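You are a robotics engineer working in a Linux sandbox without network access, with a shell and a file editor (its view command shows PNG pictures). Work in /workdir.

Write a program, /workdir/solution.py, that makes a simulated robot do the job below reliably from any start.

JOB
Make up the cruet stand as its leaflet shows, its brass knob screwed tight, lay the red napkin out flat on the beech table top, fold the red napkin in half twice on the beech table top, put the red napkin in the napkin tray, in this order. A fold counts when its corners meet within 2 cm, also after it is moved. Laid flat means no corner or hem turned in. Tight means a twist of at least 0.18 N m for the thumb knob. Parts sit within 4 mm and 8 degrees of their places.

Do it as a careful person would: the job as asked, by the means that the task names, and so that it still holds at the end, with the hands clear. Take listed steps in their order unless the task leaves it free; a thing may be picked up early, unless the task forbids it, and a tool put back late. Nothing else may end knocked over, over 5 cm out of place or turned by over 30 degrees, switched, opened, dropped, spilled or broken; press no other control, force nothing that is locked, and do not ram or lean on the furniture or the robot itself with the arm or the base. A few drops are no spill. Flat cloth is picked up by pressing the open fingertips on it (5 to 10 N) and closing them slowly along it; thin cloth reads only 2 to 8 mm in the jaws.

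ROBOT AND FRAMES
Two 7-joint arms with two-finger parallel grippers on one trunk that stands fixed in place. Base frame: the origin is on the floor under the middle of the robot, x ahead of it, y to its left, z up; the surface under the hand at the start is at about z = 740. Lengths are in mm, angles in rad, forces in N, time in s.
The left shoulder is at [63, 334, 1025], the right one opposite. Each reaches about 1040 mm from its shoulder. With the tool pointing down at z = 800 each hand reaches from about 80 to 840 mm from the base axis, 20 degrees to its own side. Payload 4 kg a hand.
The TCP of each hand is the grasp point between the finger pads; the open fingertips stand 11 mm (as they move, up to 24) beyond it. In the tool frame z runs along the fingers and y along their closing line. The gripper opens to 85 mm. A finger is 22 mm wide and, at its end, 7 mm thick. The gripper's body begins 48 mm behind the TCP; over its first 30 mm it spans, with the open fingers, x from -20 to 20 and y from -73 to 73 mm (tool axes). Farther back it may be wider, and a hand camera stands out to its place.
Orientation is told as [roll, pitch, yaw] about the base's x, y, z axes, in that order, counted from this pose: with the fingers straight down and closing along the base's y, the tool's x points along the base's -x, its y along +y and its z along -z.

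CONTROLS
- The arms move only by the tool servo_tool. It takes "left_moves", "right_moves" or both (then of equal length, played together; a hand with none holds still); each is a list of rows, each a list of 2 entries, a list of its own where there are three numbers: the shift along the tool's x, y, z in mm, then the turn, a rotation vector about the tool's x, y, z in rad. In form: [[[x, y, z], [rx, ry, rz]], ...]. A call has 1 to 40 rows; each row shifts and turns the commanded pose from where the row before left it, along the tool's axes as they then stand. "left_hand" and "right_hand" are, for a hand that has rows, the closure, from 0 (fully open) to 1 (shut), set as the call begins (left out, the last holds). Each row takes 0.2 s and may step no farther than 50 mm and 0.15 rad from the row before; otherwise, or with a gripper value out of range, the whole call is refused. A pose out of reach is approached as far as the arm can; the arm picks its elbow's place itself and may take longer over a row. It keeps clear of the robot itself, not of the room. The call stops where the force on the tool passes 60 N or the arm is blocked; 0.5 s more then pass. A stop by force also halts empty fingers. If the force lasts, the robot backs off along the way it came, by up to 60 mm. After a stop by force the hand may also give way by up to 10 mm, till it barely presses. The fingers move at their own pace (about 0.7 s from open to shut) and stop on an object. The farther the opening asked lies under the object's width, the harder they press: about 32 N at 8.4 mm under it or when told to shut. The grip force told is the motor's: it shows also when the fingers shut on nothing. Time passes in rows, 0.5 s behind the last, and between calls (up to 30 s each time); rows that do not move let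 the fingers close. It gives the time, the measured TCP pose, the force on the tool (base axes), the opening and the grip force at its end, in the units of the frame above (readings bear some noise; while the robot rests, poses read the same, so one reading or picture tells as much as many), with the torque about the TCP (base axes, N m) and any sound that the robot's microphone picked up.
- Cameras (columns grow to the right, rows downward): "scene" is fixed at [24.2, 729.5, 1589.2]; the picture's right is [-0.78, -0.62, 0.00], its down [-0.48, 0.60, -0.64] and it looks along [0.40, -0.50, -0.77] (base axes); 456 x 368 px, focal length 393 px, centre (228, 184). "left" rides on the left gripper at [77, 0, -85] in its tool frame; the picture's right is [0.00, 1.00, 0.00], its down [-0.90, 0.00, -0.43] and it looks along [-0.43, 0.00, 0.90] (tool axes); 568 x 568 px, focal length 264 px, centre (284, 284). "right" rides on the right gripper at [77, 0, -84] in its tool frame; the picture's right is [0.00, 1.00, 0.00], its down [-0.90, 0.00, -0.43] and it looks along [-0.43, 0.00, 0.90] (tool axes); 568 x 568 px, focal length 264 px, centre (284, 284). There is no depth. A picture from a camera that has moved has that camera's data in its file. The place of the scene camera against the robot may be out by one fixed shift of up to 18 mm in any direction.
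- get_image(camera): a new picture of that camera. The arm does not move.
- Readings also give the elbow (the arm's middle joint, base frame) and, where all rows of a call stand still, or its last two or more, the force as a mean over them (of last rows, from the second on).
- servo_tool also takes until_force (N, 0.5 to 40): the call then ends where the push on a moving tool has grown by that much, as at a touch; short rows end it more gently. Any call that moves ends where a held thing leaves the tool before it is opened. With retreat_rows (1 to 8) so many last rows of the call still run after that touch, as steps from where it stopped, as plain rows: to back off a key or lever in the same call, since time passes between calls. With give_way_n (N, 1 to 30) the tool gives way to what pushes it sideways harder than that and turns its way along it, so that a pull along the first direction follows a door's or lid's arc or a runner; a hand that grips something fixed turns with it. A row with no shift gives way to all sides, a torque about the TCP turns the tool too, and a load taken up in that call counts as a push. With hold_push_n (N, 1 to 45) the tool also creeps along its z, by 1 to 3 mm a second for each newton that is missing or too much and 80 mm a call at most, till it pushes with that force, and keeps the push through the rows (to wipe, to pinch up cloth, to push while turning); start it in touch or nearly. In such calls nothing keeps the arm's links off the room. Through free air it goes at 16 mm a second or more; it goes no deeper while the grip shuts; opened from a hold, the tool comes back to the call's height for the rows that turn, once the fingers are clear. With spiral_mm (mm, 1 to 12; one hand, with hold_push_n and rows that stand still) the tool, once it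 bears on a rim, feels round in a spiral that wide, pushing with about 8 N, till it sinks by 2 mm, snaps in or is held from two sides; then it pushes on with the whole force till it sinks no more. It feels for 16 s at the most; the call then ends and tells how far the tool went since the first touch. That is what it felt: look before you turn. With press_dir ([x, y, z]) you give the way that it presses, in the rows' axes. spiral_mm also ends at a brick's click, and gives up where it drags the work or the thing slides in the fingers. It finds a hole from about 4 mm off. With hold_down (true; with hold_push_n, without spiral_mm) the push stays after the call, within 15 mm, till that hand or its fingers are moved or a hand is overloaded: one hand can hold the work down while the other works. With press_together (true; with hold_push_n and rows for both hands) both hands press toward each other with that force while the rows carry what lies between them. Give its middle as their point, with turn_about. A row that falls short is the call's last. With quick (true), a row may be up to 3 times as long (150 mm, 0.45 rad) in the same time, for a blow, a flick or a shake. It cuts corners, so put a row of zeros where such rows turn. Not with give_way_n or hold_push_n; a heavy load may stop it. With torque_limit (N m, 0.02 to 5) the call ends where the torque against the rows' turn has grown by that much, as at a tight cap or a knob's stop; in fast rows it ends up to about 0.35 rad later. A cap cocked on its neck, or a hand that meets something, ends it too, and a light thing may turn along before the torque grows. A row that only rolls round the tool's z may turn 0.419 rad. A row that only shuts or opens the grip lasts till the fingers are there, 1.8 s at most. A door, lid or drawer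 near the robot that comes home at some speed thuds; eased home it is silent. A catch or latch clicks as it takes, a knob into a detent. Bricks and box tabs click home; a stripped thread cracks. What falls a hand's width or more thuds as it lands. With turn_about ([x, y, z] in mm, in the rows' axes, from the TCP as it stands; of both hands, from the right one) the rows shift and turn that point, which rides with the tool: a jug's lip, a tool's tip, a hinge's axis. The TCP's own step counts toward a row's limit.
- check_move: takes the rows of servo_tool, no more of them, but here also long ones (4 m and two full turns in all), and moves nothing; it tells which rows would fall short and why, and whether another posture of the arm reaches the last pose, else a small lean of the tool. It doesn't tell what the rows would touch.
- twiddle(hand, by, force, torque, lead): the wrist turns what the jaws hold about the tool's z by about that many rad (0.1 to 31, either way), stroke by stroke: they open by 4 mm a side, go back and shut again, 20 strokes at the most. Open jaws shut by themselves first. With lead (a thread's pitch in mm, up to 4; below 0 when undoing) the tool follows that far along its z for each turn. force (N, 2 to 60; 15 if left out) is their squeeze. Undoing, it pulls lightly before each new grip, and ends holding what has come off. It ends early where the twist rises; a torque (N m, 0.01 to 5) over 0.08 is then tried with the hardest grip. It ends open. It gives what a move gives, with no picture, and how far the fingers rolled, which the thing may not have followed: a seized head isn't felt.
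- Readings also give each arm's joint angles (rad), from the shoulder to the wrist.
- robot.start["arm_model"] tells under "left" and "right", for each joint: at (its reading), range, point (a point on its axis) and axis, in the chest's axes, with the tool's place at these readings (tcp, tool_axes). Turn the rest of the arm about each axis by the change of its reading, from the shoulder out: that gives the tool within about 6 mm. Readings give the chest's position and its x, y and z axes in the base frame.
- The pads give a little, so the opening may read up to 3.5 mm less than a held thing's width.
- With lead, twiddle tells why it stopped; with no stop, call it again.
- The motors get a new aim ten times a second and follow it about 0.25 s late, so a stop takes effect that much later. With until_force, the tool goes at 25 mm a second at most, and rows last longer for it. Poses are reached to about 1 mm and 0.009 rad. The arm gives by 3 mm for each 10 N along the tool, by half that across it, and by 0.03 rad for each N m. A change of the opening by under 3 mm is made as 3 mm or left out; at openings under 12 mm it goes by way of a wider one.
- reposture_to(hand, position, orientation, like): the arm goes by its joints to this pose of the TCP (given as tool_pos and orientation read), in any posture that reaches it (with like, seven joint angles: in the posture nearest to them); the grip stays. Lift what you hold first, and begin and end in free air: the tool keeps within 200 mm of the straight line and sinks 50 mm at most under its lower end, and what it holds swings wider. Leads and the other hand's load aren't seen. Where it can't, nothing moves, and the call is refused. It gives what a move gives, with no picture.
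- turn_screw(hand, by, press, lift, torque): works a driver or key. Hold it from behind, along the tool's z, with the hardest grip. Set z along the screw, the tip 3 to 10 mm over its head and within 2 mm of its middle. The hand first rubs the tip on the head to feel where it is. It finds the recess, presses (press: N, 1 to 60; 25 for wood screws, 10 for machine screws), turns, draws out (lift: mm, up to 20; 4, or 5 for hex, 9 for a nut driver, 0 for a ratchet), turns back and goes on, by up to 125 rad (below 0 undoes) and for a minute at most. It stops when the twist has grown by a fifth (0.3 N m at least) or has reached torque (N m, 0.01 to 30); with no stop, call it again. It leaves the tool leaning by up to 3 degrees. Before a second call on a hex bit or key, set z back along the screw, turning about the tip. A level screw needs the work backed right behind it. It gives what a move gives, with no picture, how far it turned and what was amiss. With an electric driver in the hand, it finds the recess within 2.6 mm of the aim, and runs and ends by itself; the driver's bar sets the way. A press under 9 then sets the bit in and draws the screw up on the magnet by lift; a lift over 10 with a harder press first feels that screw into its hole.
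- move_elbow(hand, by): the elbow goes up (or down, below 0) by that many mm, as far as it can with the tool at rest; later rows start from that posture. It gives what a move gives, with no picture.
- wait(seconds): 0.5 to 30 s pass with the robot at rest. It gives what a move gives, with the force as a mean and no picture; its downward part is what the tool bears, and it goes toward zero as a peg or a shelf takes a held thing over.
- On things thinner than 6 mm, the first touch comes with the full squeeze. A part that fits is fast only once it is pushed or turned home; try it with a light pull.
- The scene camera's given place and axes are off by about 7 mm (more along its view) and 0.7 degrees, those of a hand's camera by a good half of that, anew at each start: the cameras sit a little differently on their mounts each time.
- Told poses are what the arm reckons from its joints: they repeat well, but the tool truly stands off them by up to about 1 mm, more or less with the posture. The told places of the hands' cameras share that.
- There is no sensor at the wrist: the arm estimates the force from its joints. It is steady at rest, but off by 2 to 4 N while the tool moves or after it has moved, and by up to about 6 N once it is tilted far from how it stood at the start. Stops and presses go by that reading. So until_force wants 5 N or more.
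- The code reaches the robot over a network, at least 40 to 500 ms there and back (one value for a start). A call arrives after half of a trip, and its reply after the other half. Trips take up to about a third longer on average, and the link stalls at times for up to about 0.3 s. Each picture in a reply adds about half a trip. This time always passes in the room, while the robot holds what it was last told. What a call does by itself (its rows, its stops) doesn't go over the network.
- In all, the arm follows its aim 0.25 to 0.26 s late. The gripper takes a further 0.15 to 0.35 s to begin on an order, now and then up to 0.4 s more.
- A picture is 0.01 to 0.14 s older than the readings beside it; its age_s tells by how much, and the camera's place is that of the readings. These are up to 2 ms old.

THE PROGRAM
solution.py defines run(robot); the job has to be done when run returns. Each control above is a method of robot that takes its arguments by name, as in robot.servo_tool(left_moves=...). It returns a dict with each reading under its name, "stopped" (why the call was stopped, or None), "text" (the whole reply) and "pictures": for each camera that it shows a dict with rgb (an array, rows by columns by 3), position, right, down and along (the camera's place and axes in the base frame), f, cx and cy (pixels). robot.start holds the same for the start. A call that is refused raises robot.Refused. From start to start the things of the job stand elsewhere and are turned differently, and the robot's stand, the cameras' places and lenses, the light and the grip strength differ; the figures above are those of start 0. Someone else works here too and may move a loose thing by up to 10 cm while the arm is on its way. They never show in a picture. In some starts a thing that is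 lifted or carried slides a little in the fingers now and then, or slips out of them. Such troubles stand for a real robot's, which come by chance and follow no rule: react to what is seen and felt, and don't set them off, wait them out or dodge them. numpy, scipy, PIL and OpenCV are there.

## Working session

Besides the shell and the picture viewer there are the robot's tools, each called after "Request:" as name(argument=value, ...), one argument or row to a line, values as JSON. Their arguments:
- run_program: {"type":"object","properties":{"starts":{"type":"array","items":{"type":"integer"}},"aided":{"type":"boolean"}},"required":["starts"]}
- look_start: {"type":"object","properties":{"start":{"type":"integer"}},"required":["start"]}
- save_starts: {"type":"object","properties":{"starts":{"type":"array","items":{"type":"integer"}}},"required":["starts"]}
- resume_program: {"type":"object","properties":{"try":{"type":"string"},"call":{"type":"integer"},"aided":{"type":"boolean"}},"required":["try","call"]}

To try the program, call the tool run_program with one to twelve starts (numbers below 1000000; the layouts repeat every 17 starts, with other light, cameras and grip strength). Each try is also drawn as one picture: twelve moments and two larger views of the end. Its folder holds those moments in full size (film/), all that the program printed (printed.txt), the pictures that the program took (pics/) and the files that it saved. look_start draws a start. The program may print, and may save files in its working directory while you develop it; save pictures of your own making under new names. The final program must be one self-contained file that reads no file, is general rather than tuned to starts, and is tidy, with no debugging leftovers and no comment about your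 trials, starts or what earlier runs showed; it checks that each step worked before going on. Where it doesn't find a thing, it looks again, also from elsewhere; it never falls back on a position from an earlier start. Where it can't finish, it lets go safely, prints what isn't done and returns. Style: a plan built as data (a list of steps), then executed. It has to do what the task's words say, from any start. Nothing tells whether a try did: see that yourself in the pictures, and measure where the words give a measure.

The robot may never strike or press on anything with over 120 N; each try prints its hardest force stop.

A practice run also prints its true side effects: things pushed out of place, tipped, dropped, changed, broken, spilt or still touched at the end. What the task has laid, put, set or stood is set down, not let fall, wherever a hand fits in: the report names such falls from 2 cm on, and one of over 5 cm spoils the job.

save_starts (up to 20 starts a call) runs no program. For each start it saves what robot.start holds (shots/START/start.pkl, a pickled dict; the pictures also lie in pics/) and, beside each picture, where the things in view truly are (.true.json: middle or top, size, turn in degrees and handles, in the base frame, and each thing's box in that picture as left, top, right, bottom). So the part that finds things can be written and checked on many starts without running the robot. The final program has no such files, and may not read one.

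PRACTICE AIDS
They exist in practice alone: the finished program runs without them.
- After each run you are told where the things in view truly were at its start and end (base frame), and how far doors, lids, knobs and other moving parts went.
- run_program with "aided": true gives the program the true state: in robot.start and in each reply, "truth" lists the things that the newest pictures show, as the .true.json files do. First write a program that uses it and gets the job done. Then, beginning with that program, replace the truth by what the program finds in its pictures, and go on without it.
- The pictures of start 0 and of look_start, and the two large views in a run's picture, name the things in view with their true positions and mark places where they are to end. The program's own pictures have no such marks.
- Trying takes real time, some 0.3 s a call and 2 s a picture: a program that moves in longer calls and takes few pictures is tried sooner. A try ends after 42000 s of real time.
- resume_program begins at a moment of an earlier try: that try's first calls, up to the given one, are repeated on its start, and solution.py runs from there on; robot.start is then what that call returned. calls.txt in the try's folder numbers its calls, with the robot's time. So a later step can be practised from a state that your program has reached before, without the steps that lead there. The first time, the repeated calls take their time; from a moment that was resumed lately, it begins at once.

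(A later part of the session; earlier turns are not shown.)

```bash
cd /workdir && cat src/a_core.py src/z_dev.py exp/dv2.py exp/e1.py exp/loop.py; cat exp/o0.py
```

```text
"""Cruet stand and napkin: assemble the stand, then spread, fold and stow the napkin."""
import collections
import functools
import itertools

import cv2
import numpy as np
from scipy import ndimage, optimize, spatial
from scipy.spatial.transform import Rotation

HANDS = ("left", "right")
UP = np.array([0.0, 0.0, 1.0])
TOOL_DOWN = np.diag([-1.0, 1.0, -1.0])
STILL = [[0.0, 0.0, 0.0], [0.0, 0.0, 0.0]]
FULL_OPENING = 85.0


class Failed(Exception):
    """A step did not work out; the plan may try it again."""


class OutOfReach(Failed):
    """An arm fell short of a pose."""


# ---------------------------------------------------------------- geometry

def unit(v):
    v = np.asarray(v, float)
    return v / max(np.linalg.norm(v), 1e-9)


def turn(rotvec):
    return Rotation.from_rotvec(rotvec).as_matrix()


def rotvec_of(matrix):
    return Rotation.from_matrix(matrix).as_rotvec()


def wrap(angle):
    return (angle + np.pi) % (2 * np.pi) - np.pi


def heading(angle):
    return np.array([np.cos(angle), np.sin(angle), 0.0])


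def bearing(v):
    return float(np.arctan2(v[1], v[0]))


def at(xy, z):
    return np.array([xy[0], xy[1], z], float)


def apart(a, b):
    return float(np.hypot(a[0] - b[0], a[1] - b[1]))


def down(yaw=0.0, lean=0.0, toward=None):
    """Tool axes: fingers down, camera trailing behind heading `yaw`, tips leaning `toward` a heading."""
    toward = yaw if toward is None else toward
    return turn(np.cross(heading(toward), UP) * lean) @ turn(UP * yaw) @ TOOL_DOWN


def tip_reach(opening):
    """How far the fingertips stand beyond the TCP at this opening."""
    return float(np.interp(opening, [0, 20, 36, 50, 65, 85], [24.0, 23.8, 22.5, 20.5, 17.5, 11.0]))


# ---------------------------------------------------------------- arm model

class Arm:
    """Kinematics of one arm, to foresee what it reaches and how its wrist winds up."""

    def __init__(self, model, chest):
        self.zero = np.array(model["at"])
        self.limit = np.array(model["range"])
        self.points = np.array(model["point"]) + chest
        self.axes = np.array([unit(a) for a in model["axis"]])
        self.tcp = np.array(model["tcp"]) + chest
        self.tool = Rotation.from_matrix(np.array(model["tool_axes"]).T).as_matrix()
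        self.shoulder = self.points[1]

    def forward(self, q):
        spins = turn(self.axes * (q - self.zero)[:, None])
        rot, shift, points, axes = np.eye(3), np.zeros(3), [], []
        for spin, point, axis in zip(spins, self.points, self.axes):
            points.append(rot @ point + shift)
            axes.append(rot @ axis)
            shift = shift + rot @ (point - spin @ point)
            rot = rot @ spin
        return rot @ self.tcp + shift, rot @ self.tool, np.array(points), np.array(axes)

    def follow(self, q, poses):
        """Joint angles after tracking these poses with an endless last joint, and the worst miss in mm."""
        q, worst = np.array(q, float), 0.0
        low, high = self.limit[:6, 0] + 0.05, self.limit[:6, 1] - 0.05
        low[3] = 0.25
        for position, axes in poses:
            for _ in range(8):
                p, r, points, joints = self.forward(q)
                error = np.r_[(position - p) / 300, rotvec_of(axes @ r.T)]
                if np.linalg.norm(error) < 0.004:
                    break
                jac = np.vstack([np.cross(joints, p - points).T / 300, joints.T])
                ease = np.r_[np.clip(np.minimum(q[:6] - low, high - q[:6]) / 0.3, 0.15, 1), 1]
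                step = ease * (jac.T @ np.linalg.solve(jac * ease @ jac.T + 2e-3 * np.eye(6), error))
                q += step / max(1.0, np.abs(step).max() / 0.4)
                q[:6] = np.clip(q[:6], low, high)
            worst = max(worst, 300 * np.linalg.norm(error))
        return q, worst

    def stretch(self, position, axes):
        """Share of the arm's length that it takes to put the wrist behind this pose."""
        hand = np.linalg.norm(self.tcp - self.points[5])
        length = np.linalg.norm(self.points[3] - self.points[1]) + np.linalg.norm(self.points[5] - self.points[3])
        return np.linalg.norm(position - hand * axes[:, 2] - self.shoulder) / length


# ---------------------------------------------------------------- motion

def glide(start, end, count, spin=0):
    """Poses on the straight way from one pose to another, with `spin` more full turns of the wrist."""
    swing = rotvec_of(start[1].T @ end[1])
    return [(start[0] + (end[0] - start[0]) * t, start[1] @ turn(swing * t) @ turn(UP * 2 * np.pi * spin * t))
            for t in np.arange(1, count + 1) / count]


def rows_along(start, path):
    """The servo rows that lead from a pose through these others."""
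    return [[(r.T @ (position - p)).tolist(), rotvec_of(r.T @ axes).tolist()]
            for (p, r), (position, axes) in zip([start, *path], path)]


def rows_needed(start, end, step, spin=0, swing=0.14):
    twist = rotvec_of(start[1].T @ end[1])
    angle = np.hypot(np.linalg.norm(twist[:2]), twist[2] + 2 * np.pi * spin)
    if spin:
        angle += np.linalg.norm(twist[:2])
    return int(max(1, np.ceil(np.linalg.norm(end[0] - start[0]) / step), np.ceil(angle / swing)))


class Body:
    """The robot's two hands: readings, the poses last commanded, and moves in the base frame."""

    def __init__(self, robot):
        self.robot = robot
        self.now = dict(robot.start)
        chest = np.array(self.now["chest position"], float)
        self.arms = {h: Arm(robot.start["arm_model"][h], chest) for h in HANDS}
        self.aim = {h: self.pose(h) for h in HANDS}
        self.first_joints = {h: self.joints(h) for h in HANDS}
        self.heeds_losses = True

    def pose(self, hand):
        axes = Rotation.from_euler("xyz", self.now[hand + "_orientation"]).as_matrix() @ TOOL_DOWN
        return np.array(self.now[hand + "_tool_pos"], float), axes

    def width(self, hand):
        return self.now[hand + "_grip_width"]

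    def force(self, hand):
        return np.array(self.now[hand + "_wrist_force"], float)

    def joints(self, hand):
        return np.array(self.now[hand + "_joint angles"], float)

    def call(self, control, **arguments):
        try:
            reply = getattr(self.robot, control)(**arguments)
        except self.robot.Refused as refusal:
            raise Failed(f"{control} was refused: {refusal}") from refusal
        self.now.update(reply)
        return reply

    def play(self, paths, opening=None, **options):
        """Lead the hands through these poses, one a row. Tells whether an awaited touch ended the move."""
        for hand, width in (opening or {}).items():
            options[hand + "_hand"] = float(np.clip(1 - width / FULL_OPENING, 0, 1))
        total = len(next(iter(paths.values())))
        for first in range(0, total, 40):
            moves = {}
            for hand, path in paths.items():
                moves[hand + "_moves"] = rows_along(self.aim[hand], path[first:first + 40])
                self.aim[hand] = path[first:first + 40][-1]
            reply = self.call("servo_tool", **moves, **options)
            stopped = reply["stopped"]
            for hand in paths:
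                (p, r), (aim_p, aim_r) = self.pose(hand), self.aim[hand]
                miss = max(np.linalg.norm(p - aim_p), 100 * np.linalg.norm(rotvec_of(r.T @ aim_r)))
                if stopped or miss > 2.5:
                    self.aim[hand] = (p, r)
                if miss > 10 and not stopped and any(hand in key and "out of reach" in key for key in reply):
                    raise OutOfReach(f"the {hand} hand cannot reach {np.round(aim_p)}")
            if stopped and ("spiral_mm" in options or "until_force" in options and "changed by" in stopped):
                return True
            if stopped and (self.heeds_losses or "left the tool" not in stopped):
                raise Failed(stopped)
        return False

    def reaches(self, hand, poses):
        """Ask the robot whether the hand gets through these poses from where it is."""
        reply = self.robot.check_move(**{hand + "_moves": rows_along(self.aim[hand], poses)})
        return "fall short" not in reply["text"]

    def untangle(self, hand, position, axes):
        """Bring an arm with a joint at its end into a pose by its joints, in a posture like its first."""
        self.call("reposture_to", hand=hand, position=position.tolist(), like=[*self.first_joints[hand][:6].tolist(), 0],
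                  orientation=Rotation.from_matrix(axes @ TOOL_DOWN).as_euler("xyz").tolist())
        self.aim[hand] = self.pose(hand)

    def foresee(self, hand, poses):
        """Joint angles and worst miss if the hand went through these poses by the short way."""
        way, last = [], self.aim[hand]
        for pose in poses:
            way += glide(last, pose, rows_needed(last, pose, 80, swing=0.35))
            last = pose
        return self.arms[hand].follow(self.joints(hand), way)

    def move(self, goals, step=45.0, swing=0.14, unwind=False, then=(), **options):
        """Move hands straight to {hand: (position, axes)}; with `unwind` the wrist may go the long way round."""
        goals = {h: (np.array(p, float), self.aim[h][1] if r is None else r) for h, (p, r) in goals.items()}
        spins = dict.fromkeys(goals, 0)
        if unwind:
            for hand, goal in goals.items():
                joints = np.array([self.foresee(hand, [goal, *then][:n + 1])[0] for n in range(len(then) + 1)])
                winding = joints[:, 6] + 0.85 * joints[:, 4]
                middle = (winding.max() + winding.min()) / 2
                if np.abs(joints[:, 6]).max() > 2.6 and abs(middle) > np.pi + 0.2:
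                    arm = self.arms[hand]
                    spins[hand] = -int(np.sign(middle) * np.sign(arm.axes[6] @ arm.tool[:, 2]))
        count = max(rows_needed(self.aim[h], g, step, spins[h], swing) for h, g in goals.items())
        return self.play({h: glide(self.aim[h], g, count, spins[h]) for h, g in goals.items()}, **options)

    def go(self, hand, position, axes=None, opening=None, **options):
        opening = None if opening is None else {hand: opening}
        return self.move({hand: (position, axes)}, opening=opening, **options)

    def shift(self, hand, by, **options):
        return self.go(hand, self.aim[hand][0] + np.array(by, float), **options)

    def jaws(self, hand, opening, rows=1, **options):
        return self.play({hand: [self.aim[hand]] * rows}, {hand: opening}, **options)

    def leaning(self, hand, position, axes, most=0.97):
        """These axes, with the fingers leaned away from the shoulder as far as it takes to reach a position."""
        arm = self.arms[hand]
        hinge = np.cross(heading(bearing(position - arm.shoulder)), UP)
        leaned = [turn(hinge * lean) @ axes for lean in np.arange(0, 0.9, 0.04)]
        return next((r for r in leaned if arm.stretch(position, r) < most), leaned[-1])

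    def settle(self, hand, position, axes, within=0.6):
        """Trim the commanded pose till the measured one is where it should be."""
        for _ in range(4):
            p, r = self.pose(hand)
            if np.linalg.norm(position - p) < within and np.linalg.norm(rotvec_of(r.T @ axes)) < 0.008:
                break
            aim_p, aim_r = self.aim[hand]
            self.go(hand, aim_p + 0.8 * (position - p), turn(0.8 * rotvec_of(axes @ r.T)) @ aim_r)

# ---- development aids
import time as _time, json as _json, pickle as _pickle, os as _os
_call=Body.call
_n=[0]
def log(*a):
    with open('log.txt','a') as f: _print(*a,file=f)
import builtins as _b
_print=_b.print
def _logged(self,control,**a):
    t=_time.time(); r=_call(self,control,**a); _n[0]+=1
    hs=[h for h in HANDS if h+'_moves' in a or a.get('hand')==h]
    if control=='get_image':
        if SAVE_PICS:
            c=dict(r['pictures'][a['camera']]); c['png']=cv2.imencode('.jpg',c.pop('rgb'),[cv2.IMWRITE_JPEG_QUALITY,93,cv2.IMWRITE_JPEG_SAMPLING_FACTOR,cv2.IMWRITE_JPEG_SAMPLING_FACTOR_444])[1]
            with open('data.pkl','ab') as f: _pickle.dump(dict(n=_n[0],cam=a['camera'],pic=c,truth=r.get('truth'),tag=TAG[0],now={k:v for k,v in self.now.items() if k.startswith(('left_','right_'))}),f)
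        n=[t for t in (r.get('truth') or []) if t['name']=='red napkin']
        if DEV_LOG: log(f'#{_n[0]}   pic',a['camera'],*([n[0].get('own_corners'),n[0].get('lies_open')] if n else []))
        return r
    extra={k:str(v)[:150] for k,v in r.items() if not k.startswith(('left_','right_','chest','left joints','right joints','stopped')) and k not in('text','truth','pictures','time_s')}
    if DEV_LOG and 'time_s' in r: log(f"#{_n[0]} {r['time_s']} {control[:5]}",*[f"{h[0].upper()}{len(a.get(h+'_moves',[]))} {np.round(r[h+'_tool_pos'],1).tolist()} {np.round(r[h+'_orientation'],2).tolist()} q{np.round(r[h+'_joint angles'][3:],1).tolist()} F{np.round(r[h+'_wrist_force']).astype(int).tolist()} w{r[h+'_grip_width']} g{r[h+'_grip_force']}" for h in hs],(r['stopped'] or '')[:75],f'[{_time.time()-t:.0f}s]',extra or '')
    return r
DEV_LOG=True
SAVE_PICS=True
TAG=['']
Body.call=_logged
_init=Body.__init__
def _init2(self,robot):
    if 'arm_model' not in robot.start:
        robot.start['arm_model']=_pickle.load(open('/workdir/shots/0/start.pkl','rb'))['arm_model']
    if 'left_tool_pos' not in robot.start: robot.start.update(robot.wait(seconds=0.5))
    _init(self,robot)
Body.__init__=_init2
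def thing(b,name):
    for t in b.now.get('truth') or []:
        if t['name']==name and 'centre' in t: return t
def pic(b,c): return b.call('get_image',camera=c)['pictures'][c]
def DEV(*a): pass
# dev hooks for the integrated program
VERB=[1]
KN2={}
def nap(b):
    t=thing(b,'red napkin')
    if t: KN2['n']=t
    return KN2.get('n')
def corners(b): return np.array(nap(b)['own_corners'])
_s=[0]
def save(im,name):
    _s[0]+=1; cv2.imwrite(f's{_s[0]:02d}_{name}.png',im[:,:,::-1])
def snap(b,name,cam='scene',c=(520,60)):
    p=pic(b,cam); im=p['rgb']
    if cam=='scene':
        v=at(c,830)-p['position']; u=int(p['cx']+p['f']*(v@p['right'])/(v@p['along'])); w=int(p['cy']+p['f']*(v@p['down'])/(v@p['along']))
        im=cv2.resize(cv2.copyMakeBorder(im,130,130,130,130,0)[w:w+260,u:u+260],(520,520),interpolation=cv2.INTER_CUBIC)
    save(im,name)
_vinit=View.__init__
def _v2(self,picture,*a): _vinit(self,picture,*a); self.rgb=np.ascontiguousarray(picture['rgb'])
View.__init__=_v2
def spread(C): return int(max(np.linalg.norm(p-q) for p in C for q in C))
def brief(C):
    I=lambda v:np.round(v).astype(int).tolist()
    if spread(C)<75:
        o=np.argsort(C[:,2]); H=C*[1,1,0]
        return 'order',''.join(map(str,o)),I(C[o[0]]),I(C[o[1:]]-C[o[0]]),'SPREAD',spread(C),spread(H)
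    for a,b,c,d in ((0,1,3,2),(0,3,1,2)):
        if max(np.linalg.norm(C[a]-C[b]),np.linalg.norm(C[c]-C[d]))<75:
            out=[]
            for i,j in sorted(((a,b),(c,d)),key=lambda p:-C[p[0]][1]):
                if C[i][2]>C[j][2]: i,j=j,i
                out+=[f'{i}{j}',I(C[i]),I(C[j]-C[i])]
            return out
    return (I(C),)
def shot(nk,cl,name,marks=(),half=260,c=None):
    b=nk.body; c=nk.spot+[30,0,0] if c is None else c; g=(np.arange(400)-199.5)*half/200
    P=mesh(c[0]-g,c[1]-g,cl.level); im=np.zeros((400,400,3),np.uint8)
    for v in cl.views[::-1]:
        px=v.project(P).astype(np.float32); m=v.sees(P)>0.5
        im[m]=cv2.remap(v.rgb,px[...,0],px[...,1],cv2.INTER_CUBIC)[m]
    uv=lambda k:(int(200+(c[1]-k[1])*200/half),int(200+(c[0]-k[0])*200/half))
    C=corners(b); pk=cl.peaks()
    for i,k in enumerate(C): cv2.circle(im,uv(k),2,(0,255,255),-1); cv2.putText(im,str(i),(uv(k)[0]+4,uv(k)[1]-4),0,.45,(0,255,255),1)
    for k in marks: cv2.drawMarker(im,uv(k),(0,255,0),cv2.MARKER_CROSS,12,2)
    for p in pk: cv2.putText(im,f'{p.likeness*10:.0f}',uv(p.point-18*p.inward),0,.5,(255,255,255),2)
    cv2.putText(im,f"{_os.path.basename(_os.getcwd())[-8:]} #{_n[0]} {nap(b)['lies_open']} a{cl.area/SIDE**2:.2f}",(4,392),0,.55,(0,255,0),2)
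    save(im,name); log(f'>> {name} call',_n[0],'t',b.now['time_s'],'open',nap(b)['lies_open'],'area',round(cl.area/SIDE**2,3),*brief(C))
def keep(nk):
    w,c=nk.place,nk.cruet
    _pickle.dump(dict(eyes={h:(e.mount,e.beech) for h,e in w.eyes.items()},table=dict(w.table.__dict__),stand=(c.stand.middle,c.stand.angle,c.stand.tints),board=c.board,
       boxes=[(x.middle,x.angle) for x in (nk.tray,nk.basket)],spot=nk.spot),open('state.pkl','wb'))
DEVCAMS={}
def DEV(o,tag,level=1,cloth=None,points=None):
    if cloth is not None:
        keep(o); return shot(o,cloth,tag,list((points or {}).values()),*((130,cloth.middle) if cloth.area<0.33*SIDE**2 and tag!='look' else ()))
    if not hasattr(o,'body'): return log('>>  ',tag)
    b=o.body
    if level>VERB[0] and tag not in DEVCAMS: return log('>>  ',tag) if level<3 else None
    for h in DEVCAMS.get(tag,''): snap(b,tag+h,{'l':'left','r':'right','s':'scene'}[h])
    if not DEVCAMS.get(tag): pic(b,'scene')
    C=corners(b); hs=getattr(o,'hands',o)
    log(f'>>   {tag:8s} #{_n[0]}',*brief(C),'tips',[(hs.tips(h).round().astype(int).tolist(),b.width(h)) for h in HANDS])
def resumed(robot,run):
    import glob
    w=Workplace(robot); st=_pickle.load(open(glob.glob(f'/workdir/runs/{run}*/state.pkl')[0],'rb'))
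    for h,(m,be) in st['eyes'].items(): w.eyes[h].mount,w.eyes[h].beech=m,be
    w.table=Table.__new__(Table); w.table.__dict__.update(st['table'])
    c=Cruet(w); c.stand=Stand(*st['stand']); c.board=st['board']; c.fitted=list(SHAPES)
    nk=Napkin(w,c); w.body.heeds_losses=False
    if 'boxes' in st: nk.tray,nk.basket=[Box(k,*a) for k,a in zip((TRAY,BASKET),st['boxes'])]; nk.spot=st['spot']
    return nk,w.body
def oblique(nk,name,p,frm,h='right',dist=150,lean=0.8):
    """view of point p from the side `frm` (bearing)"""
    b=nk.body; R=down(frm,-lean); cam=at(p+dist*heading(frm),TABLE+135); pos=cam-R@np.array([77,0,-85.])
    nk.place.travel(h,pos,down(frm),opening=85); b.go(h,at(pos,pos[2]+30),R); v=nk.place.look(h); u=v.project(at(p,748)).astype(int)
    im=cv2.copyMakeBorder(v.rgb,100,100,100,100,0)[u[1]+20:u[1]+180,u[0]+20:u[0]+180]; save(cv2.resize(im,(400,400),interpolation=cv2.INTER_CUBIC),name)
    b.go(h,at(pos,900),down(frm))
def run(robot):
    nk,b=resumed(robot,f'169_start{ST}'); log('>> began',_time.strftime('%H:%M:%S'),nk.place.table.front); hs=nk.hands
    VERB[0]=2; DEVCAMS.clear(); DEVCAMS.update(goal='l',upright='l',clasped='r',over9='lr',open='lr',over112='s'); DEVCAMS.update({'c13_-18_60':'l','c25_3_60':'l','c25_3_0':'l'})
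    cl=nk.look()
    ov=nk.overhang; nk.overhang=lambda *a:ov(*a) or 12
    nk.fold_once(); nk.check_shape(SIDE,HALF); nk.fold_twice(); nk.check_shape(HALF,HALF)
VERB[0]=2
DEVCAMS.update(scooped='l',lifted='l',down='l',brushed='l',ironed='l')
T0=_time.time(); CAP=45*60
_lg=Body.call
def _capped(self,control,**a):
    if _time.time()-T0>CAP: log('!! TIME CAP'); raise SystemExit
    return _lg(self,control,**a)
Body.call=_capped
TRIES=3
def pairs(C):
    return min(max(np.linalg.norm(C[a]-C[b]),np.linalg.norm(C[c]-C[d])) for a,b,c,d in ((0,1,3,2),(0,3,1,2)))
def attempt(nk,name,f):
    def g():
        try: f()
        except (Failed,SystemExit): raise
        except Exception:
            import traceback; log('!! EXC',traceback.format_exc()); raise Failed('exception')
    ok=carry_out(Step(name,g,nk.let_go)); log(f'>> == {name}: {ok} call {_n[0]} real {(_time.time()-T0)/60:.0f} min'); return ok
def closeups(nk,tag,top=True):
    TAG[0]=tag
    for h in HANDS: nk.place.look(h)
    TAG[0]=''
def packet_views(nk,tag,h):
    cl=nk.cloth; a,l=cl.directions(); out=unit(a+l); c=cl.corner(l,a); TAG[0]=tag; R=down(bearing(-out)); b=nk.body
    try:
        nk.place.park('right' if h=='left' else 'left'); nk.place.travel(h,at(c-77*out,CLEAR),R,opening=85)
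        for d in (77,25):
            p=at(c-d*out,800)
            if clearance(p,R,85,nk.obstacles())>8: b.go(h,p,b.leaning(h,p,R,0.985)); nk.place.look(h)
        nk.hands.rise([h],110)
    except Failed as e: log('!! views',e)
    TAG[0]=''
def rounds(nk):
    b=nk.body
    while True:
        if not attempt(nk,'flat',nk.lay_flat): continue
        if not attempt(nk,'fold1',lambda:(nk.fold_once(),closeups(nk,'strip'))): continue
        for _ in range(2):
            attempt(nk,'check1',lambda:nk.check_shape(SIDE,HALF)); g=pairs(corners(b)); log('>> RESULT1',round(g))
            ok=g<=24 and attempt(nk,'fold2',lambda:(nk.fold_twice(),closeups(nk,'packet')))
            if ok or g>24: break
        if not ok: continue
        attempt(nk,'check2',lambda:(nk.check_shape(HALF,HALF),packet_views(nk,'packet_top','left'))); g=spread(corners(b)); log('>> RESULT2',g)
        if g>50: continue
        nk.place.park('left')
        if not attempt(nk,'stow',nk.stow): continue
        attempt(nk,'check3',lambda:(nk.check_tray(),packet_views(nk,'tray_top','right'))); log('>> RESULT3',spread(corners(b)))
        nk.place.withdraw('right')
def run(robot):
    place=Workplace(robot); cruet=Cruet(place); nk=Napkin(place,cruet); plan=make_plan(cruet,nk)
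    execute(plan[:[s.name for s in plan].index('lay the napkin out flat')]); log(f'>> == cruet done {len(cruet.fitted)} real {(_time.time()-T0)/60:.0f} min')
    if nk.spot is not None: rounds(nk)
# common part of fold-2 experiments on run 143's strips
VERB[0]=2
ST=int(_os.getcwd().split('start')[-1]) if 'start' in _os.getcwd() else 0
def begin(robot):
    log('>> began',_time.strftime('%H:%M:%S'),_os.getcwd())
    return resumed(robot,f'143_start{ST}')
def both(b,name):
    ims=[pic(b,h)['rgb'][190:400,130:440] for h in HANDS]; save(np.ascontiguousarray(np.hstack(ims)),name)
    log(f'>>   {name:8s} #{_n[0]}',*brief(corners(b)))
def zoom(b,name,hands=('left',)):
    ims=[cv2.resize(pic(b,h)['rgb'][250:400,209:359],(300,300),interpolation=cv2.INTER_CUBIC) for h in hands]
    save(np.clip(np.hstack(ims).astype(np.float32)**0.8*3.6,0,255).astype(np.uint8),name)
    log(f'>>   {name:8s} #{_n[0]}',*brief(corners(b)),[b.width(h) for h in HANDS])
```

```bash
cd /workdir && cat src/f_cloth.py src/d_place.py; grep -n "class Table" -A75 src/c_things.py; tail -30 runs/172_start91/printed.txt; tail -32 runs/172_start91/calls.txt | cut -c1-150
```

```text
# ---------------------------------------------------------------- seeing the napkin

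SIDE, CELL, LYING = 318.0, 19.7, TABLE + 1
Peak = collections.namedtuple("Peak", "point inward likeness")


def across(way):
    """The level direction to the left of another."""
    return np.cross(UP, unit(at(way, 0)))


def disc(radius):
    return cv2.getStructuringElement(cv2.MORPH_ELLIPSE, (2 * radius + 1,) * 2)


class Cloth:
    """The napkin as some views show it: mapped from straight above, a millimetre to a cell."""

    def __init__(self, views, middle, half=330, level=LYING, least=2500):
        self.views, self.level = views, level
        self.origin = at(middle, level) - [half, half, 0]
        self.plane = self.origin + mesh(np.arange(2 * half), np.arange(2 * half), 0)
        red = (mean_tint(views, "red", self.plane) > 0).astype(np.uint8)
        labels, count = ndimage.label(cv2.morphologyEx(red, cv2.MORPH_CLOSE, disc(9)))
        sizes = np.bincount(labels.ravel(), minlength=2)[1:]
        if sizes.max() < least:
            raise Failed("the napkin was not found")
        self.mask = ndimage.binary_fill_holes(labels == sizes.argmax() + 1)
        self.area, self.middle = float(self.mask.sum()), self.plane[self.mask].mean(0)
        border = max(cv2.findContours(self.mask.astype(np.uint8), cv2.RETR_EXTERNAL, cv2.CHAIN_APPROX_NONE)[0], key=len)
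        self.outline = self.plane[border[:, 0, 1], border[:, 0, 0]]

    def covers(self, points):
        return pick(self.mask.astype(np.float32), (points - self.origin)[..., 1::-1]) > 0.5

    def is_whole(self):
        """Whether the views reach beyond the outline all round."""
        beyond = self.outline + 12 * np.array([unit(way) for way in self.outline - self.middle])
        return np.mean(sum(view.sees(beyond) for view in self.views) < 0.5) < 0.02

    def shift_in(self, view, near):
        """How far off a later, closer view has the cloth around a point."""
        points = at(near, self.level) + mesh(*[np.arange(-70, 71, 2)] * 2, 0).reshape(-1, 3)
        points = points[np.all([view.sees(points + 7 * way) > 0.9 for way in ring(4)], 0)]
        seen = Cloth([view], near, 110, self.level, 600).covers(points)
        shifts = mesh(*[np.arange(-9, 10)] * 2, 0).reshape(-1, 3)
        misses = [np.mean(seen != self.covers(points - shift)) + 0.0012 * np.linalg.norm(shift) for shift in shifts]
        if min(misses) > 0.5 * seen.mean():
            raise Failed("the napkin is no longer where it was")
        return shifts[np.argmin(misses)]

    def directions(self):
        """The two directions of its edges that are nearest to ahead and to the left."""
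        angle = np.radians(cv2.minAreaRect(self.outline[:, :2].astype(np.float32))[2])
        return heading(wrap(4 * angle) / 4), heading(wrap(4 * angle) / 4 + np.pi / 2)

    def flaws(self, least):
        """The outward directions of those corners of the spread napkin that are rumpled or turned in."""
        sound, first = [peak.point for peak in self.peaks() if peak.likeness > least], bearing(sum(self.directions()))
        ways = [heading(first + quarter * np.pi / 2) for quarter in range(4)]
        return [way for way in ways if all(apart(point, self.tip(way)) > 25 for point in sound)]

    def paleness(self, points):
        """From 0 on the red ground to 1 on a stripe."""
        seen = sum(view.sees(points) for view in self.views)
        redness = sum(pick(view.colours()[..., 1], view.project(points)) * view.sees(points) for view in self.views)
        return np.clip((0.65 - redness / np.maximum(seen, 1e-3)) / 0.5, 0, 1) * (seen > 0.9) * self.covers(points)

    def on_stripe(self, point, way, reach=24):
        """The nearest point on a stripe that runs about along `way` near a point."""
        offsets = np.arange(-reach, reach + 0.1, 0.5)
        patch = at(point, self.level) + offsets[:, None, None] * across(way) + np.arange(-9, 10)[:, None] * unit(at(way, 0))
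        profile = ndimage.gaussian_filter1d(np.median(self.paleness(patch), 1), 5)
        if np.ptp(profile) < 0.2:
            raise Failed("the napkin's middle stripe cannot be made out")
        return at(point, self.level) + offsets[profile.argmax()] * across(way)

    def edge(self, point, way):
        """Where the cloth ends, going from a point on it along `way`."""
        line = at(point, self.level) + np.outer(np.arange(0, 400, 0.5), unit(at(way, 0)))
        return line[np.argmin(self.covers(line))]

    def tip(self, way):
        """The point of the outline that lies farthest along a direction."""
        return self.outline[np.argmax(self.outline @ way)]

    def corner(self, first, second):
        """Where the two edges meet that face these directions; a curled tip does not count."""
        tip, normals, levels = self.tip(first + second), [], []
        for facing, other in ((first, second), (second, first)):
            lines = tip - np.arange(14, 62, 2)[:, None, None] * other - np.arange(-25, 25, 0.5)[:, None] * facing
            covered = self.covers(lines)
            rim = lines[np.arange(len(lines)), covered.argmax(1)]
            rim = rim[covered.any(1) & ~covered[:, 0] & (sum(view.sees(rim + 4 * facing) for view in self.views) > 0.9)]
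            if len(rim) < 10:
                return tip
            slope, level = np.polyfit(rim @ other, rim @ facing, 1)
            normals.append((facing - slope * other)[:2])
            levels.append(level)
        return at(np.linalg.solve(normals, levels), self.level)

    def peaks(self):
        """The jutting points of the outline, each with its likeness to a flat, pointed corner of the napkin."""
        line = ndimage.gaussian_filter1d(self.outline, 2, axis=0, mode="wrap")
        before, after = np.roll(line, 30, 0) - line, np.roll(line, -30, 0) - line
        sharpness = (before * after).sum(1) / np.linalg.norm(before, axis=1) / np.linalg.norm(after, axis=1)
        sharpness[~self.covers(line + (before + after) / 3)] = -1
        peaks = []
        for index in np.flatnonzero((sharpness == ndimage.maximum_filter1d(sharpness, 50, mode="wrap")) & (sharpness > -0.8)):
            ways = [unit(line[(index + 56 * sign) % len(line)] - line[(index + 12 * sign) % len(line)]) for sign in (1, -1)]
            steps = np.arange(6, 74, 2.0)
            patch = line[index] + steps[:, None, None] * ways[0] + steps[:, None] * ways[1]
            pale, likeness = self.paleness(patch), 0.0
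            for first, second in itertools.product(np.arange(30, 46, 2), repeat=2):
                stripes = np.add.outer(np.abs(steps - first) < 3, np.abs(steps - second) < 3)
                likeness = max(likeness, np.corrcoef(stripes.ravel(), pale.ravel() + 1e-6 * stripes.ravel())[0, 1])
            likeness *= self.covers(patch).mean() ** 2 * np.clip(2.5 - 3 * abs(ways[0] @ ways[1]), 0, 1)
            inward, around = unit(before[index] + after[index]), mesh(*[np.arange(-32, 33)] * 2, 0)
            depths = around[self.covers(line[index] + around)] @ unit(ways[0] + ways[1])
            likeness *= np.interp(np.sum(depths < depths.min() + 10), [190, 240], [1, 0.7])
            peaks.append(Peak(line[index], inward, likeness))
        return peaks

    def top_corner(self, first, second):
        """The top layer's corner that faces two directions, reckoned from the nearest crossing of its stripes."""
        steps = np.arange(0, 115)
        patch = self.corner(first, second) - steps[:, None, None] * first - steps[:, None] * second
        pale = self.paleness(patch)
        arms = np.min([np.roll(ndimage.gaussian_filter(pale, np.roll([5, 2], axis)), shift, axis)
                       for axis in (0, 1) for shift in (-11, 11)], 0) - 0.0015 * np.add.outer(steps, steps)
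        if arms[20:95, 20:95].max() < 0.1:
            raise Failed("the top layer's corner does not lie flat")
        point = patch[20:95, 20:95].reshape(-1, 3)[arms[20:95, 20:95].argmax()]
        for way in (first, second):
            point = (self.on_stripe(point + 13 * way, way, 9) + self.on_stripe(point - 13 * way, way, 9)) / 2
        return point + 2 * CELL * sum(unit(self.on_stripe(point + 22 * way, way, 12) - self.on_stripe(point - 14 * way, way, 12))
                                      for way in (first, second))


# ---------------------------------------------------------------- the workplace

CLEAR = ROD_TOP + 24
PARKED = {"left": np.array([400.0, 420.0, 1080.0]), "right": np.array([400.0, -420.0, 1080.0])}
EASY = {"left": down(0.6), "right": down(-0.6)}


class Workplace:
    """The robot at the table: looking, and crossing the table above all that stands on it."""

    def __init__(self, robot):
        self.body = Body(robot)
        self.eyes = {hand: Eye() for hand in HANDS}
        self.table = None

    def look(self, hand):
        picture = self.body.call("get_image", camera=hand)["pictures"][hand]
        return View(picture, self.eyes[hand], self.body.pose(hand), self.body.width(hand))

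    def travel(self, hand, position, axes, level=CLEAR + 14, opening=None, then=()):
        """Cross to above a position; an empty hand that gets stuck on the way is untangled at its home."""
        try:
            self.cross(hand, position, axes, level, opening, then)
        except OutOfReach:
            if opening is None:
                raise
            here = self.body.aim[hand][0]
            self.body.untangle(hand, at((here + PARKED[hand]) / 2, 1100), down(bearing(axes[:, 1]) - np.pi / 2))
            self.cross(hand, position, axes, level, opening, then)

    def cross(self, hand, position, axes, level, opening, then):
        """Rise to a level and cross to above a position; the hand turns only well back from the leaflet."""
        body = self.body
        here, start_axes = body.aim[hand]
        start, end = at(here, max(here[2], level)), at(position, max(position[2], level))

        def kept_back(point):
            limit = self.table.leaflet_foot - 40 + 0.37 * (point[2] - 900) if self.table else np.inf
            return np.r_[min(point[0], limit), point[1:]] if point[2] < 1040 else point

        for point, wanted, crossing in ((start, start_axes, False), (kept_back(start), start_axes, False),
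                                        (kept_back(end), axes, True), (end, axes, False)):
            if crossing or np.linalg.norm(point - body.aim[hand][0]) > 1:
                body.go(hand, point, body.leaning(hand, point, wanted, 0.985), unwind=crossing,
                        opening=opening if crossing else None, then=[(position, axes), *then])

    def view_from(self, hand, position, axes):
        self.travel(hand, position, axes, opening=FULL_OPENING)
        return self.look(hand)

    def lower(self, hand, position, axes, force=10):
        """Go down to a pose, feeling for things in the way."""
        for _ in range(3):
            before = self.body.pose(hand)[0]
            if not self.body.go(hand, position, axes, step=20, until_force=force):
                return
            if np.linalg.norm(self.body.pose(hand)[0] - before) < 6:
                break
        raise Failed(f"something is in the way of the {hand} hand")

    def withdraw(self, hand):
        """Raise an empty hand clear of the table, whatever posture it was left in."""
        position, axes = self.body.aim[hand]
        self.travel(hand, position, axes, CLEAR + 60, opening=self.body.width(hand))
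        self.travel(hand, position, EASY[hand], CLEAR + 60, opening=FULL_OPENING)

    def park(self, hand):
        self.travel(hand, PARKED[hand], EASY[hand], opening=FULL_OPENING)
357:class Table:
358-    """The beech top: its front and left edges, where it is bare, and where the leaflet stands on it."""
359-
360-    CELL = 5.0
361-    XS, YS = np.arange(150, 1150, CELL), np.arange(-750, 900, CELL)
362-
363-    def __init__(self, views, stand):
364-        self.plane = mesh(self.XS, self.YS, TABLE)
365-        beech = np.max([view.tint_at("beech", self.plane) for view in views], 0) > 0.2
366-        labels, _ = ndimage.label(ndimage.binary_opening(beech, iterations=2))
367-        self.bare = labels == np.bincount(labels.ravel())[1:].argmax() + 1
368-        self.front = self.XS[np.argmax(self.bare.sum(1) > 60)]
369-        self.left = self.YS[::-1][np.argmax(self.bare.sum(0)[::-1] > 30)]
370-        x, y = self.plane[..., 0], self.plane[..., 1]
371-        back = ~self.bare & (x > self.front + 380) & (y < self.left - 10) & (y > self.left - 560)
372-        back &= stand.outside_by(self.plane) > 8
373-        labels, count = ndimage.label(ndimage.binary_opening(back, np.ones((13, 13))))
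374-        sheet = labels == np.bincount(labels.ravel())[1:].argmax() + 1
375-        self.leaflet_foot = x[sheet].min()
376-        across = y[sheet & (x < self.leaflet_foot + 60)]
377-        self.leaflet_span = across.min(), across.max()
378-
379-    def brink(self, view, near):
380-        """Where the front edge is, as a close view shows it beside a point."""
381-        xs = self.front + np.arange(-10, 24, 0.5)
382-        pixels = view.project(mesh(xs, near[1] + np.arange(-15, 60, 3), TABLE))
383-        steps = [ndimage.gaussian_filter1d(pick(view.colours()[..., channel], pixels), 2, axis=0, order=1) for channel in range(3)]
384-        return xs[np.argmax(np.abs(np.median(steps, 2)).T @ [1, 2, 2])]
385-
386-    def leaflet_cloud(self):
387-        face = mesh(np.arange(0, 100, 3.0), np.arange(self.leaflet_span[0] - 5, self.leaflet_span[1] + 15, 10), 0)
388-        face[..., 2] = 2.7 * face[..., 0]
389-        return face.reshape(-1, 3) + [self.leaflet_foot, 0, TABLE]
390-
391-    def may_bear(self, points):
392-        """Where a loose part can rest: on the beech top or the table beside it, off the leaflet and the basket."""
393-        x, y = points[..., 0], points[..., 1]
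394-        behind = (x > self.leaflet_foot + 10) & (y > self.leaflet_span[0])
395-        behind |= (x > self.front + 240) & (y < self.left - 550)
396-        return (x > self.front - 3) & (x < self.front + 600) & (y < self.left + 200) & (y > self.left - 680) & ~behind
Traceback (most recent call last):
  File "solution.py", line 2507, in run
    nk.fold_once(); nk.check_shape(SIDE,HALF); nk.fold_twice(); nk.check_shape(HALF,HALF)
                                               ~~~~~~~~~~~~~^^
  File "solution.py", line 2229, in fold_twice
    hands.lead({"left": held["left"] + 4 * UP}, axes)
    ~~~~~~~~~~^^^^^^^^^^^^^^^^^^^^^^^^^^^^^^^^^^^^^^^
  File "solution.py", line 1733, in lead
    touched = self.body.move(poses, step, **options)
  File "solution.py", line 235, in move
    return self.play({h: glide(self.aim[h], g, count, spins[h]) for h, g in goals.items()}, **options)
           ~~~~~~~~~^^^^^^^^^^^^^^^^^^^^^^^^^^^^^^^^^^^^^^^^^^^^^^^^^^^^^^^^^^^^^^^^^^^^^^^^^^^^^^^^^^
  File "solution.py", line 196, in play
    raise OutOfReach(f"the {hand} hand cannot reach {np.round(aim_p)}")
<run_path>.OutOfReach: the left hand cannot reach [270. 170. 770.]
397 942.6 s get_image
398 946.9 s servo_tool
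399 951.5 s servo_tool
400 953.4 s servo_tool
401 954.5 s servo_tool
402 956.7 s servo_tool
403 958.9 s servo_tool
404 960.1 s servo_tool
405 961.3 s servo_tool
406 966.0 s servo_tool
407 967.0 s servo_tool
408 970.8 s servo_tool
409 971.1 s get_image
410 974.5 s servo_tool
411 979.1 s servo_tool
412 980.4 s servo_tool
413 980.7 s get_image
414 983.1 s servo_tool
415 983.4 s get_image
416 986.0 s servo_tool
417 986.3 s get_image
418 988.2 s servo_tool
419 988.6 s get_image
420 990.3 s servo_tool
421 990.6 s get_image
422 992.1 s servo_tool
423 992.4 s get_image
424 993.8 s servo_tool
425 994.1 s get_image
426 995.8 s servo_tool
427 996.3 s get_image
428 997.8 s servo_tool
```

```bash
cd /workdir && grep -n "" runs/172_start91/log.txt | tail -62 | cut -c1-330; cat k9.py
```

```text
53:#42 914.8 servo L4 [332.6, 155.2, 791.6] [-0.0, 0.0, -3.14] q[2.2, 0.5, 0.4, -1.1] F[2, -1, 1] w2.1 g20.0 R4 [332.1, -70.2, 790.6] [0.0, 0.0, -3.13] q[2.1, 0.2, 0.5, -0.9] F[0, -1, -1] w2.1 g25.8  [6s] 
54:#43 916.0 servo L2 [339.0, 145.6, 781.9] [-0.0, -0.0, -3.14] q[2.2, 0.5, 0.4, -1.1] F[-1, 1, 2] w2.1 g20.5 R2 [339.1, -61.2, 780.8] [0.0, 0.0, -3.13] q[2.0, 0.2, 0.5, -0.9] F[-1, -2, -1] w2.1 g25.7  [4s] 
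55:#44 917.2 servo L2 [344.7, 138.2, 773.5] [-0.0, -0.0, -3.14] q[2.2, 0.6, 0.4, -1.1] F[0, 0, 3] w2.1 g19.3 R2 [344.0, -53.0, 772.0] [0.0, 0.0, -3.13] q[2.0, 0.2, 0.5, -0.9] F[-1, -1, -1] w2.1 g26.3  [4s] 
56:#45 918.2 servo L1 [344.0, 140.0, 768.0] [-0.0, -0.0, -3.14] q[2.2, 0.6, 0.4, -1.2] F[-1, -1, 2] w2.1 g19.6 R1 [344.8, -55.3, 767.5] [-0.0, 0.0, 3.14] q[2.0, 0.2, 0.5, -0.9] F[-1, 1, -1] w2.1 g25.7  [4s] 
57:#46 919.5 servo L2 [344.8, 153.1, 768.3] [-0.0, 0.0, -3.14] q[2.2, 0.6, 0.4, -1.1] F[1, -2, 1] w2.1 g19.9 R2 [344.3, -68.1, 767.1] [-0.0, 0.0, 3.14] q[2.1, 0.2, 0.4, -0.9] F[-2, 1, -1] w2.1 g26.1  [5s] 
58:#47   pic scene [[332.0, 196.0, 741.0], [333.0, 167.0, 742.0], [335.0, -82.0, 741.0], [333.0, -114.0, 741.0]] 0.5
59:>>   laid     #47 01 [332, 196, 741] [1, -29, 1] 32 [333, -114, 741] [2, 32, 0] tips [([345, 153, 744], 2.1), ([344, -68, 743], 2.1)]
60:#48 922.2 servo L7 [344.5, 153.1, 766.0] [-0.0, 0.0, -3.14] q[2.2, 0.6, 0.4, -1.1] F[0, 0, 5] w2.1 g19.8 R7 [344.7, -67.8, 765.9] [-0.0, 0.0, 3.14] q[2.1, 0.2, 0.4, -0.9] F[-3, 1, 6] w2.1 g25.3  [12s] 
61:#49 923.6 servo L3 [345.1, 160.5, 766.2] [-0.0, 0.0, 3.14] q[2.2, 0.6, 0.4, -1.1] F[0, -2, 4] w17.9 g0.1 R3 [345.0, -76.6, 765.9] [-0.01, 0.0, -3.14] q[2.1, 0.2, 0.4, -0.9] F[-2, 2, 5] w17.9 g0.1  [7s] 
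62:#50 925.0 servo L3 [344.7, 169.8, 765.0] [0.0, -0.0, -3.14] q[2.2, 0.6, 0.4, -1.1] F[0, -3, 4] w36.1 g0.0 R3 [344.1, -89.0, 764.9] [0.0, 0.0, -3.14] q[2.1, 0.2, 0.4, -0.9] F[-1, -1, 4] w36.1 g0.1  [4s] 
63:#51 926.4 servo L3 [344.6, 179.0, 762.4] [0.0, -0.0, -3.14] q[2.3, 0.6, 0.3, -1.1] F[-1, -2, 4] w52.0 g0.7 R3 [344.7, -95.3, 762.2] [0.0, -0.0, 3.14] q[2.1, 0.2, 0.4, -0.9] F[-2, -1, 4] w52.4 g0.2  [3s] 
64:#52   pic scene [[331.0, 201.0, 741.0], [332.0, 197.0, 746.0], [333.0, -116.0, 742.0], [333.0, -117.0, 741.0]] 0.52
65:>>   unpinched #52 01 [331, 201, 741] [1, -4, 5] 32 [333, -117, 741] [0, 1, 1] tips [([345, 179, 742], 52.0), ([345, -95, 742], 52.4)]
66:#53 928.0 servo L2 [344.4, 178.4, 832.0] [0.0, 0.0, 3.14] q[2.2, 0.4, 0.6, -0.9] F[1, -1, -1] w52.0 g0.0 R2 [344.2, -95.3, 831.6] [0.0, -0.0, 3.14] q[2.1, 0.1, 0.6, -0.8] F[-1, 0, 0] w52.0 g0.0  [2s] 
67:#54 929.4 servo L2 [344.8, 197.3, 908.9] [0.0, -0.0, -3.14] q[2.1, 0.2, 0.8, -0.7] F[0, -1, 2] w51.5 g0.2 R2 [344.9, -115.9, 909.0] [0.0, -0.0, 3.14] q[2.0, 0.1, 0.9, -0.7] F[-1, 1, -1] w52.0 g0.1  [1s] 
68:#55 931.2 servo L4 [344.4, 327.5, 950.1] [0.0, 0.0, 3.14] q[2.1, 0.1, 0.9, -0.1] F[0, -1, 1] w51.5 g0.1 R4 [344.5, -245.7, 949.1] [0.0, -0.0, 3.14] q[2.1, 0.0, 0.9, -0.3] F[-1, 1, -1] w52.0 g0.1  [1s] 
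69:#56 935.8 servo L19 [400.3, 417.8, 1081.6] [0.0, -0.0, 0.6] q[1.6, 0.1, 1.4, 2.7] F[0, -2, 0] w85.1 g0.0  [3s] 
70:#57 936.8 servo L1 [400.1, 419.8, 1079.7] [0.0, 0.0, 0.6] q[1.6, 0.1, 1.4, 2.7] F[0, -1, 0] w85.1 g0.1  [1s] 
71:#58 942.3 servo R23 [479.9, 30.3, 1038.0] [-0.0, 0.01, 0.0] q[1.0, 0.4, 1.6, 2.2] F[-1, 0, -1] w85.1 g0.1  [3s] 
72:#59   pic right [[331.0, 201.0, 741.0], [332.0, 197.0, 745.0], [333.0, -116.0, 742.0], [333.0, -118.0, 741.0]] 0.52
73:>> strip call 59 t 942.3 open 0.52 area 0.474 01 [331, 201, 741] [1, -4, 4] 32 [333, -118, 741] [0, 2, 1]
74:>>   size [333. 158.] 0.95
75:#60 946.9 servo R11 [401.0, -419.5, 1078.3] [-0.0, 0.0, -0.6] q[1.6, 0.1, 1.4, 2.7] F[-2, 0, 0] w85.1 g0.0  [3s] 
76:#61 951.5 servo L19 [380.3, 167.2, 902.1] [-0.0, -0.01, -3.14] q[2.0, 0.2, 0.8, -0.7] F[0, -2, 1] w0.0 g20.9  [3s] 
77:#62 953.4 servo L5 [379.7, 167.1, 769.0] [-0.0, -0.01, -3.14] q[2.1, 0.4, 0.4, -0.9] F[0, -1, 2] w0.0 g21.3  [2s] 
78:#63 954.5 servo L1 [381.1, 167.6, 771.0] [0.0, -0.0, -3.14] q[2.1, 0.4, 0.4, -0.8] F[0, -1, 2] w0.0 g21.1  [2s] 
79:#64 956.7 servo L7 [381.8, 167.4, 766.3] [0.0, 0.0, -3.14] q[2.1, 0.4, 0.4, -0.9] F[0, -1, 3] w0.0 g21.4  [4s] 
80:#65 958.9 servo L7 [318.1, 167.8, 765.7] [0.0, 0.01, -3.14] q[2.3, 0.4, 0.3, -1.0] F[1, -1, 3] w0.0 g21.5  [7s] 
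81:#66 960.1 servo L2 [316.7, 168.9, 833.2] [0.0, 0.01, -3.14] q[2.3, 0.3, 0.5, -0.8] F[0, 0, 1] w0.0 g21.4  [3s] 
82:#67 961.3 servo L2 [317.9, 168.3, 904.6] [0.0, 0.01, -3.14] q[2.2, 0.1, 0.8, -0.7] F[-1, -1, 0] w0.0 g20.8  [1s] 
83:#68 966.0 servo L19 [402.6, 420.2, 1080.5] [0.0, 0.0, 0.6] q[1.6, 0.0, 1.4, 2.8] F[1, -1, 0] w84.9 g0.1  [3s] 
84:#69 967.0 servo L1 [399.0, 420.1, 1079.8] [-0.0, -0.0, 0.6] q[1.6, 0.0, 1.4, 2.8] F[1, -1, 1] w84.9 g0.0  [1s] 
85:#70 970.8 servo R11 [480.3, 29.8, 1038.3] [-0.0, 0.0, 0.0] q[1.0, 0.4, 1.6, 2.2] F[0, -1, -1] w85.1 g0.1  [2s] 
86:#71   pic right [[270.0, 190.0, 723.0], [266.0, 187.0, 735.0], [339.0, -119.0, 742.0], [339.0, -120.0, 741.0]] 0.51
87:>> jut call 71 t 970.8 open 0.51 area 0.47 01 [270, 190, 723] [-4, -3, 12] 32 [339, -120, 741] [0, 1, 1]
88:#72 974.5 servo R11 [400.5, -421.1, 1078.2] [0.0, 0.0, -0.59] q[1.6, 0.1, 1.4, 2.7] F[0, 1, -1] w85.1 g0.1  [2s] 
89:#73 979.1 servo L19 [283.1, 190.7, 902.2] [-0.0, -0.0, 3.14] q[2.3, 0.1, 0.8, -0.6] F[1, -1, 2] w84.9 g0.0  [3s] 
90:#74 980.4 servo L2 [282.2, 190.5, 832.6] [0.0, 0.0, 3.14] q[2.4, 0.2, 0.4, -0.7] F[0, -1, 2] w84.9 g0.0  [1s] 
91:#75   pic left [[270.0, 190.0, 723.0], [266.0, 187.0, 735.0], [339.0, -119.0, 742.0], [339.0, -120.0, 741.0]] 0.51
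92:>>   brink 298.5 [271.5        163.14470747 741.        ]
93:#76 983.1 servo L6 [274.9, 202.8, 817.5] [0.65, 0.01, 2.84] q[2.4, 0.1, 0.4, 0.3] F[1, -2, 1] w60.0 g0.1  [2s] 
94:#77   pic scene [[270.0, 190.0, 723.0], [266.0, 187.0, 735.0], [339.0, -119.0, 742.0], [339.0, -120.0, 741.0]] 0.51
95:>>   c-22_45_60 #77 01 [270, 190, 723] [-4, -3, 12] 32 [339, -120, 741] [0, 1, 1] tips [([272, 192, 803], 60.0), ([401, -421, 1067], 85.1)]
96:#78 986.0 servo L8 [274.7, 202.3, 753.8] [0.65, 0.0, 2.84] q[2.4, 0.2, 0.2, 0.3] F[1, -3, 3] w59.6 g0.1  [2s] 
97:#79   pic scene [[270.0, 190.0, 723.0], [266.0, 187.0, 735.0], [339.0, -119.0, 742.0], [339.0, -120.0, 741.0]] 0.51
98:>>   c-22_-18_60 #79 01 [270, 190, 723] [-4, -3, 12] 32 [339, -120, 741] [0, 1, 1] tips [([271, 191, 739], 59.6), ([401, -421, 1067], 85.1)]
99:#80 988.2 servo L5 [274.8, 169.6, 754.0] [0.65, 0.0, 2.84] q[2.4, 0.1, 0.1, 0.2] F[1, -1, 0] w60.0 g0.0  [2s] 
100:#81   pic left [[269.0, 184.0, 723.0], [266.0, 181.0, 734.0], [339.0, -119.0, 742.0], [339.0, -120.0, 741.0]] 0.51
101:>>   c13_-18_60 #81 01 [269, 184, 723] [-3, -3, 11] 32 [339, -120, 741] [0, 1, 1] tips [([272, 159, 739], 60.0), ([401, -421, 1067], 85.1)]
102:#82 990.3 servo L4 [270.8, 157.9, 775.5] [0.65, 0.0, 2.84] q[2.4, 0.1, 0.1, 0.2] F[1, -1, 0] w60.0 g0.0  [5s] 
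103:#83   pic left [[264.0, 175.0, 758.0], [267.0, 169.0, 767.0], [339.0, -119.0, 742.0], [339.0, -120.0, 741.0]] 0.51
104:>>   c25_3_60 #83 01 [264, 175, 758] [3, -6, 9] 32 [339, -120, 741] [0, 1, 1] tips [([268, 147, 761], 60.0), ([401, -421, 1067], 85.1)]
105:#84 992.1 servo L2 [274.8, 169.8, 770.7] [0.65, 0.0, 2.84] q[2.4, 0.1, 0.2, 0.2] F[0, -3, 0] w36.1 g0.0  [3s] 
106:#85   pic scene [[265.0, 175.0, 760.0], [269.0, 170.0, 770.0], [339.0, -119.0, 742.0], [339.0, -120.0, 741.0]] 0.51
107:>>   c25_3_36 #85 01 [265, 175, 760] [4, -5, 10] 32 [339, -120, 741] [0, 1, 1] tips [([271, 157, 753], 36.1), ([401, -421, 1067], 85.1)]
108:#86 993.8 servo L2 [277.7, 178.9, 765.7] [0.65, 0.0, 2.84] q[2.4, 0.1, 0.2, 0.2] F[0, -4, 0] w14.0 g0.0  [3s] 
109:#87   pic scene [[266.0, 176.0, 761.0], [269.0, 174.0, 767.0], [339.0, -119.0, 742.0], [339.0, -120.0, 741.0]] 0.51
110:>>   c25_3_14 #87 01 [266, 176, 761] [3, -2, 6] 32 [339, -120, 741] [0, 1, 1] tips [([274, 165, 747], 14.0), ([401, -421, 1067], 85.1)]
111:#88 995.8 servo L1 [279.0, 183.9, 761.1] [0.65, 0.0, 2.84] q[2.4, 0.1, 0.2, 0.3] F[2, -4, 1] w2.1 g25.7  [4s] 
112:#89   pic left [[265.0, 182.0, 755.0], [268.0, 183.0, 757.0], [336.0, -118.0, 742.0], [339.0, -119.0, 741.0]] 0.51
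113:>>   c25_3_0  #89 01 [265, 182, 755] [3, 1, 2] 32 [339, -119, 741] [-3, 1, 1] tips [([275, 170, 742], 2.1), ([401, -421, 1067], 85.1)]
114:#90 997.8 servo L6 [277.3, 178.7, 763.9] [0.42, 0.06, 2.85] q[2.5, 0.0, -0.0, 0.1] F[1, -2, -1] w2.1 g26.0  [5s] {'left hand out of reach, approached as far as the arm can': 'row 3 (row 3: joint 4 at its end (1 is at the shoulder); short by 4.0 mm and 0.122 rad)'}
import pickle
exec(open('/workdir/src/a_core.py').read())
s=pickle.load(open('/workdir/shots/0/start.pkl','rb'))
arms={h:Arm(s['arm_model'][h],np.array(s['chest position'])) for h in HANDS}
def path(h,poses):
    a=arms[h]; q=np.array(s[h+'_joint angles']); last=a.forward(q)[:2]; out=[]
    for p in poses:
        q,w=a.follow(q,glide(last,p,rows_needed(last,p,40,swing=0.2))); last=p; out.append((q.copy(),w))
    return out
def tp(p,R): return np.array(p,float)-R[:,2]*20,R
for front in (258,308,408):
  for h,sg in (('left',1),('right',-1)):
    for y in ((100,200,300,370) if h=='left' else (-250,-170,-100,-20,50)):
      o=[]
      for yaw in (0,np.pi):
        R=down(yaw,0.9,-sg*np.pi/2)
        r=path(h,[tp([450,y,950],down(sg*yaw/2)),tp([400,y,900],down(yaw)),tp([front-15,y,800],R),tp([front-15,y,740],R)])
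        o.append(f'{r[-1][0].round(1).tolist()} miss {r[-1][1]:.0f}')
      print(front,h,y,*o)
print('fold1 yaw 0')
for h,sg in (('left',1),('right',-1)):
  for yc in (-50,200):
    print(h,yc,[(q[6].round(2),round(w)) for q,w in path(h,[tp([x,yc+sg*110,z],down(0)) for x,z in((300,1030),(570,875),(400,750))])])
```

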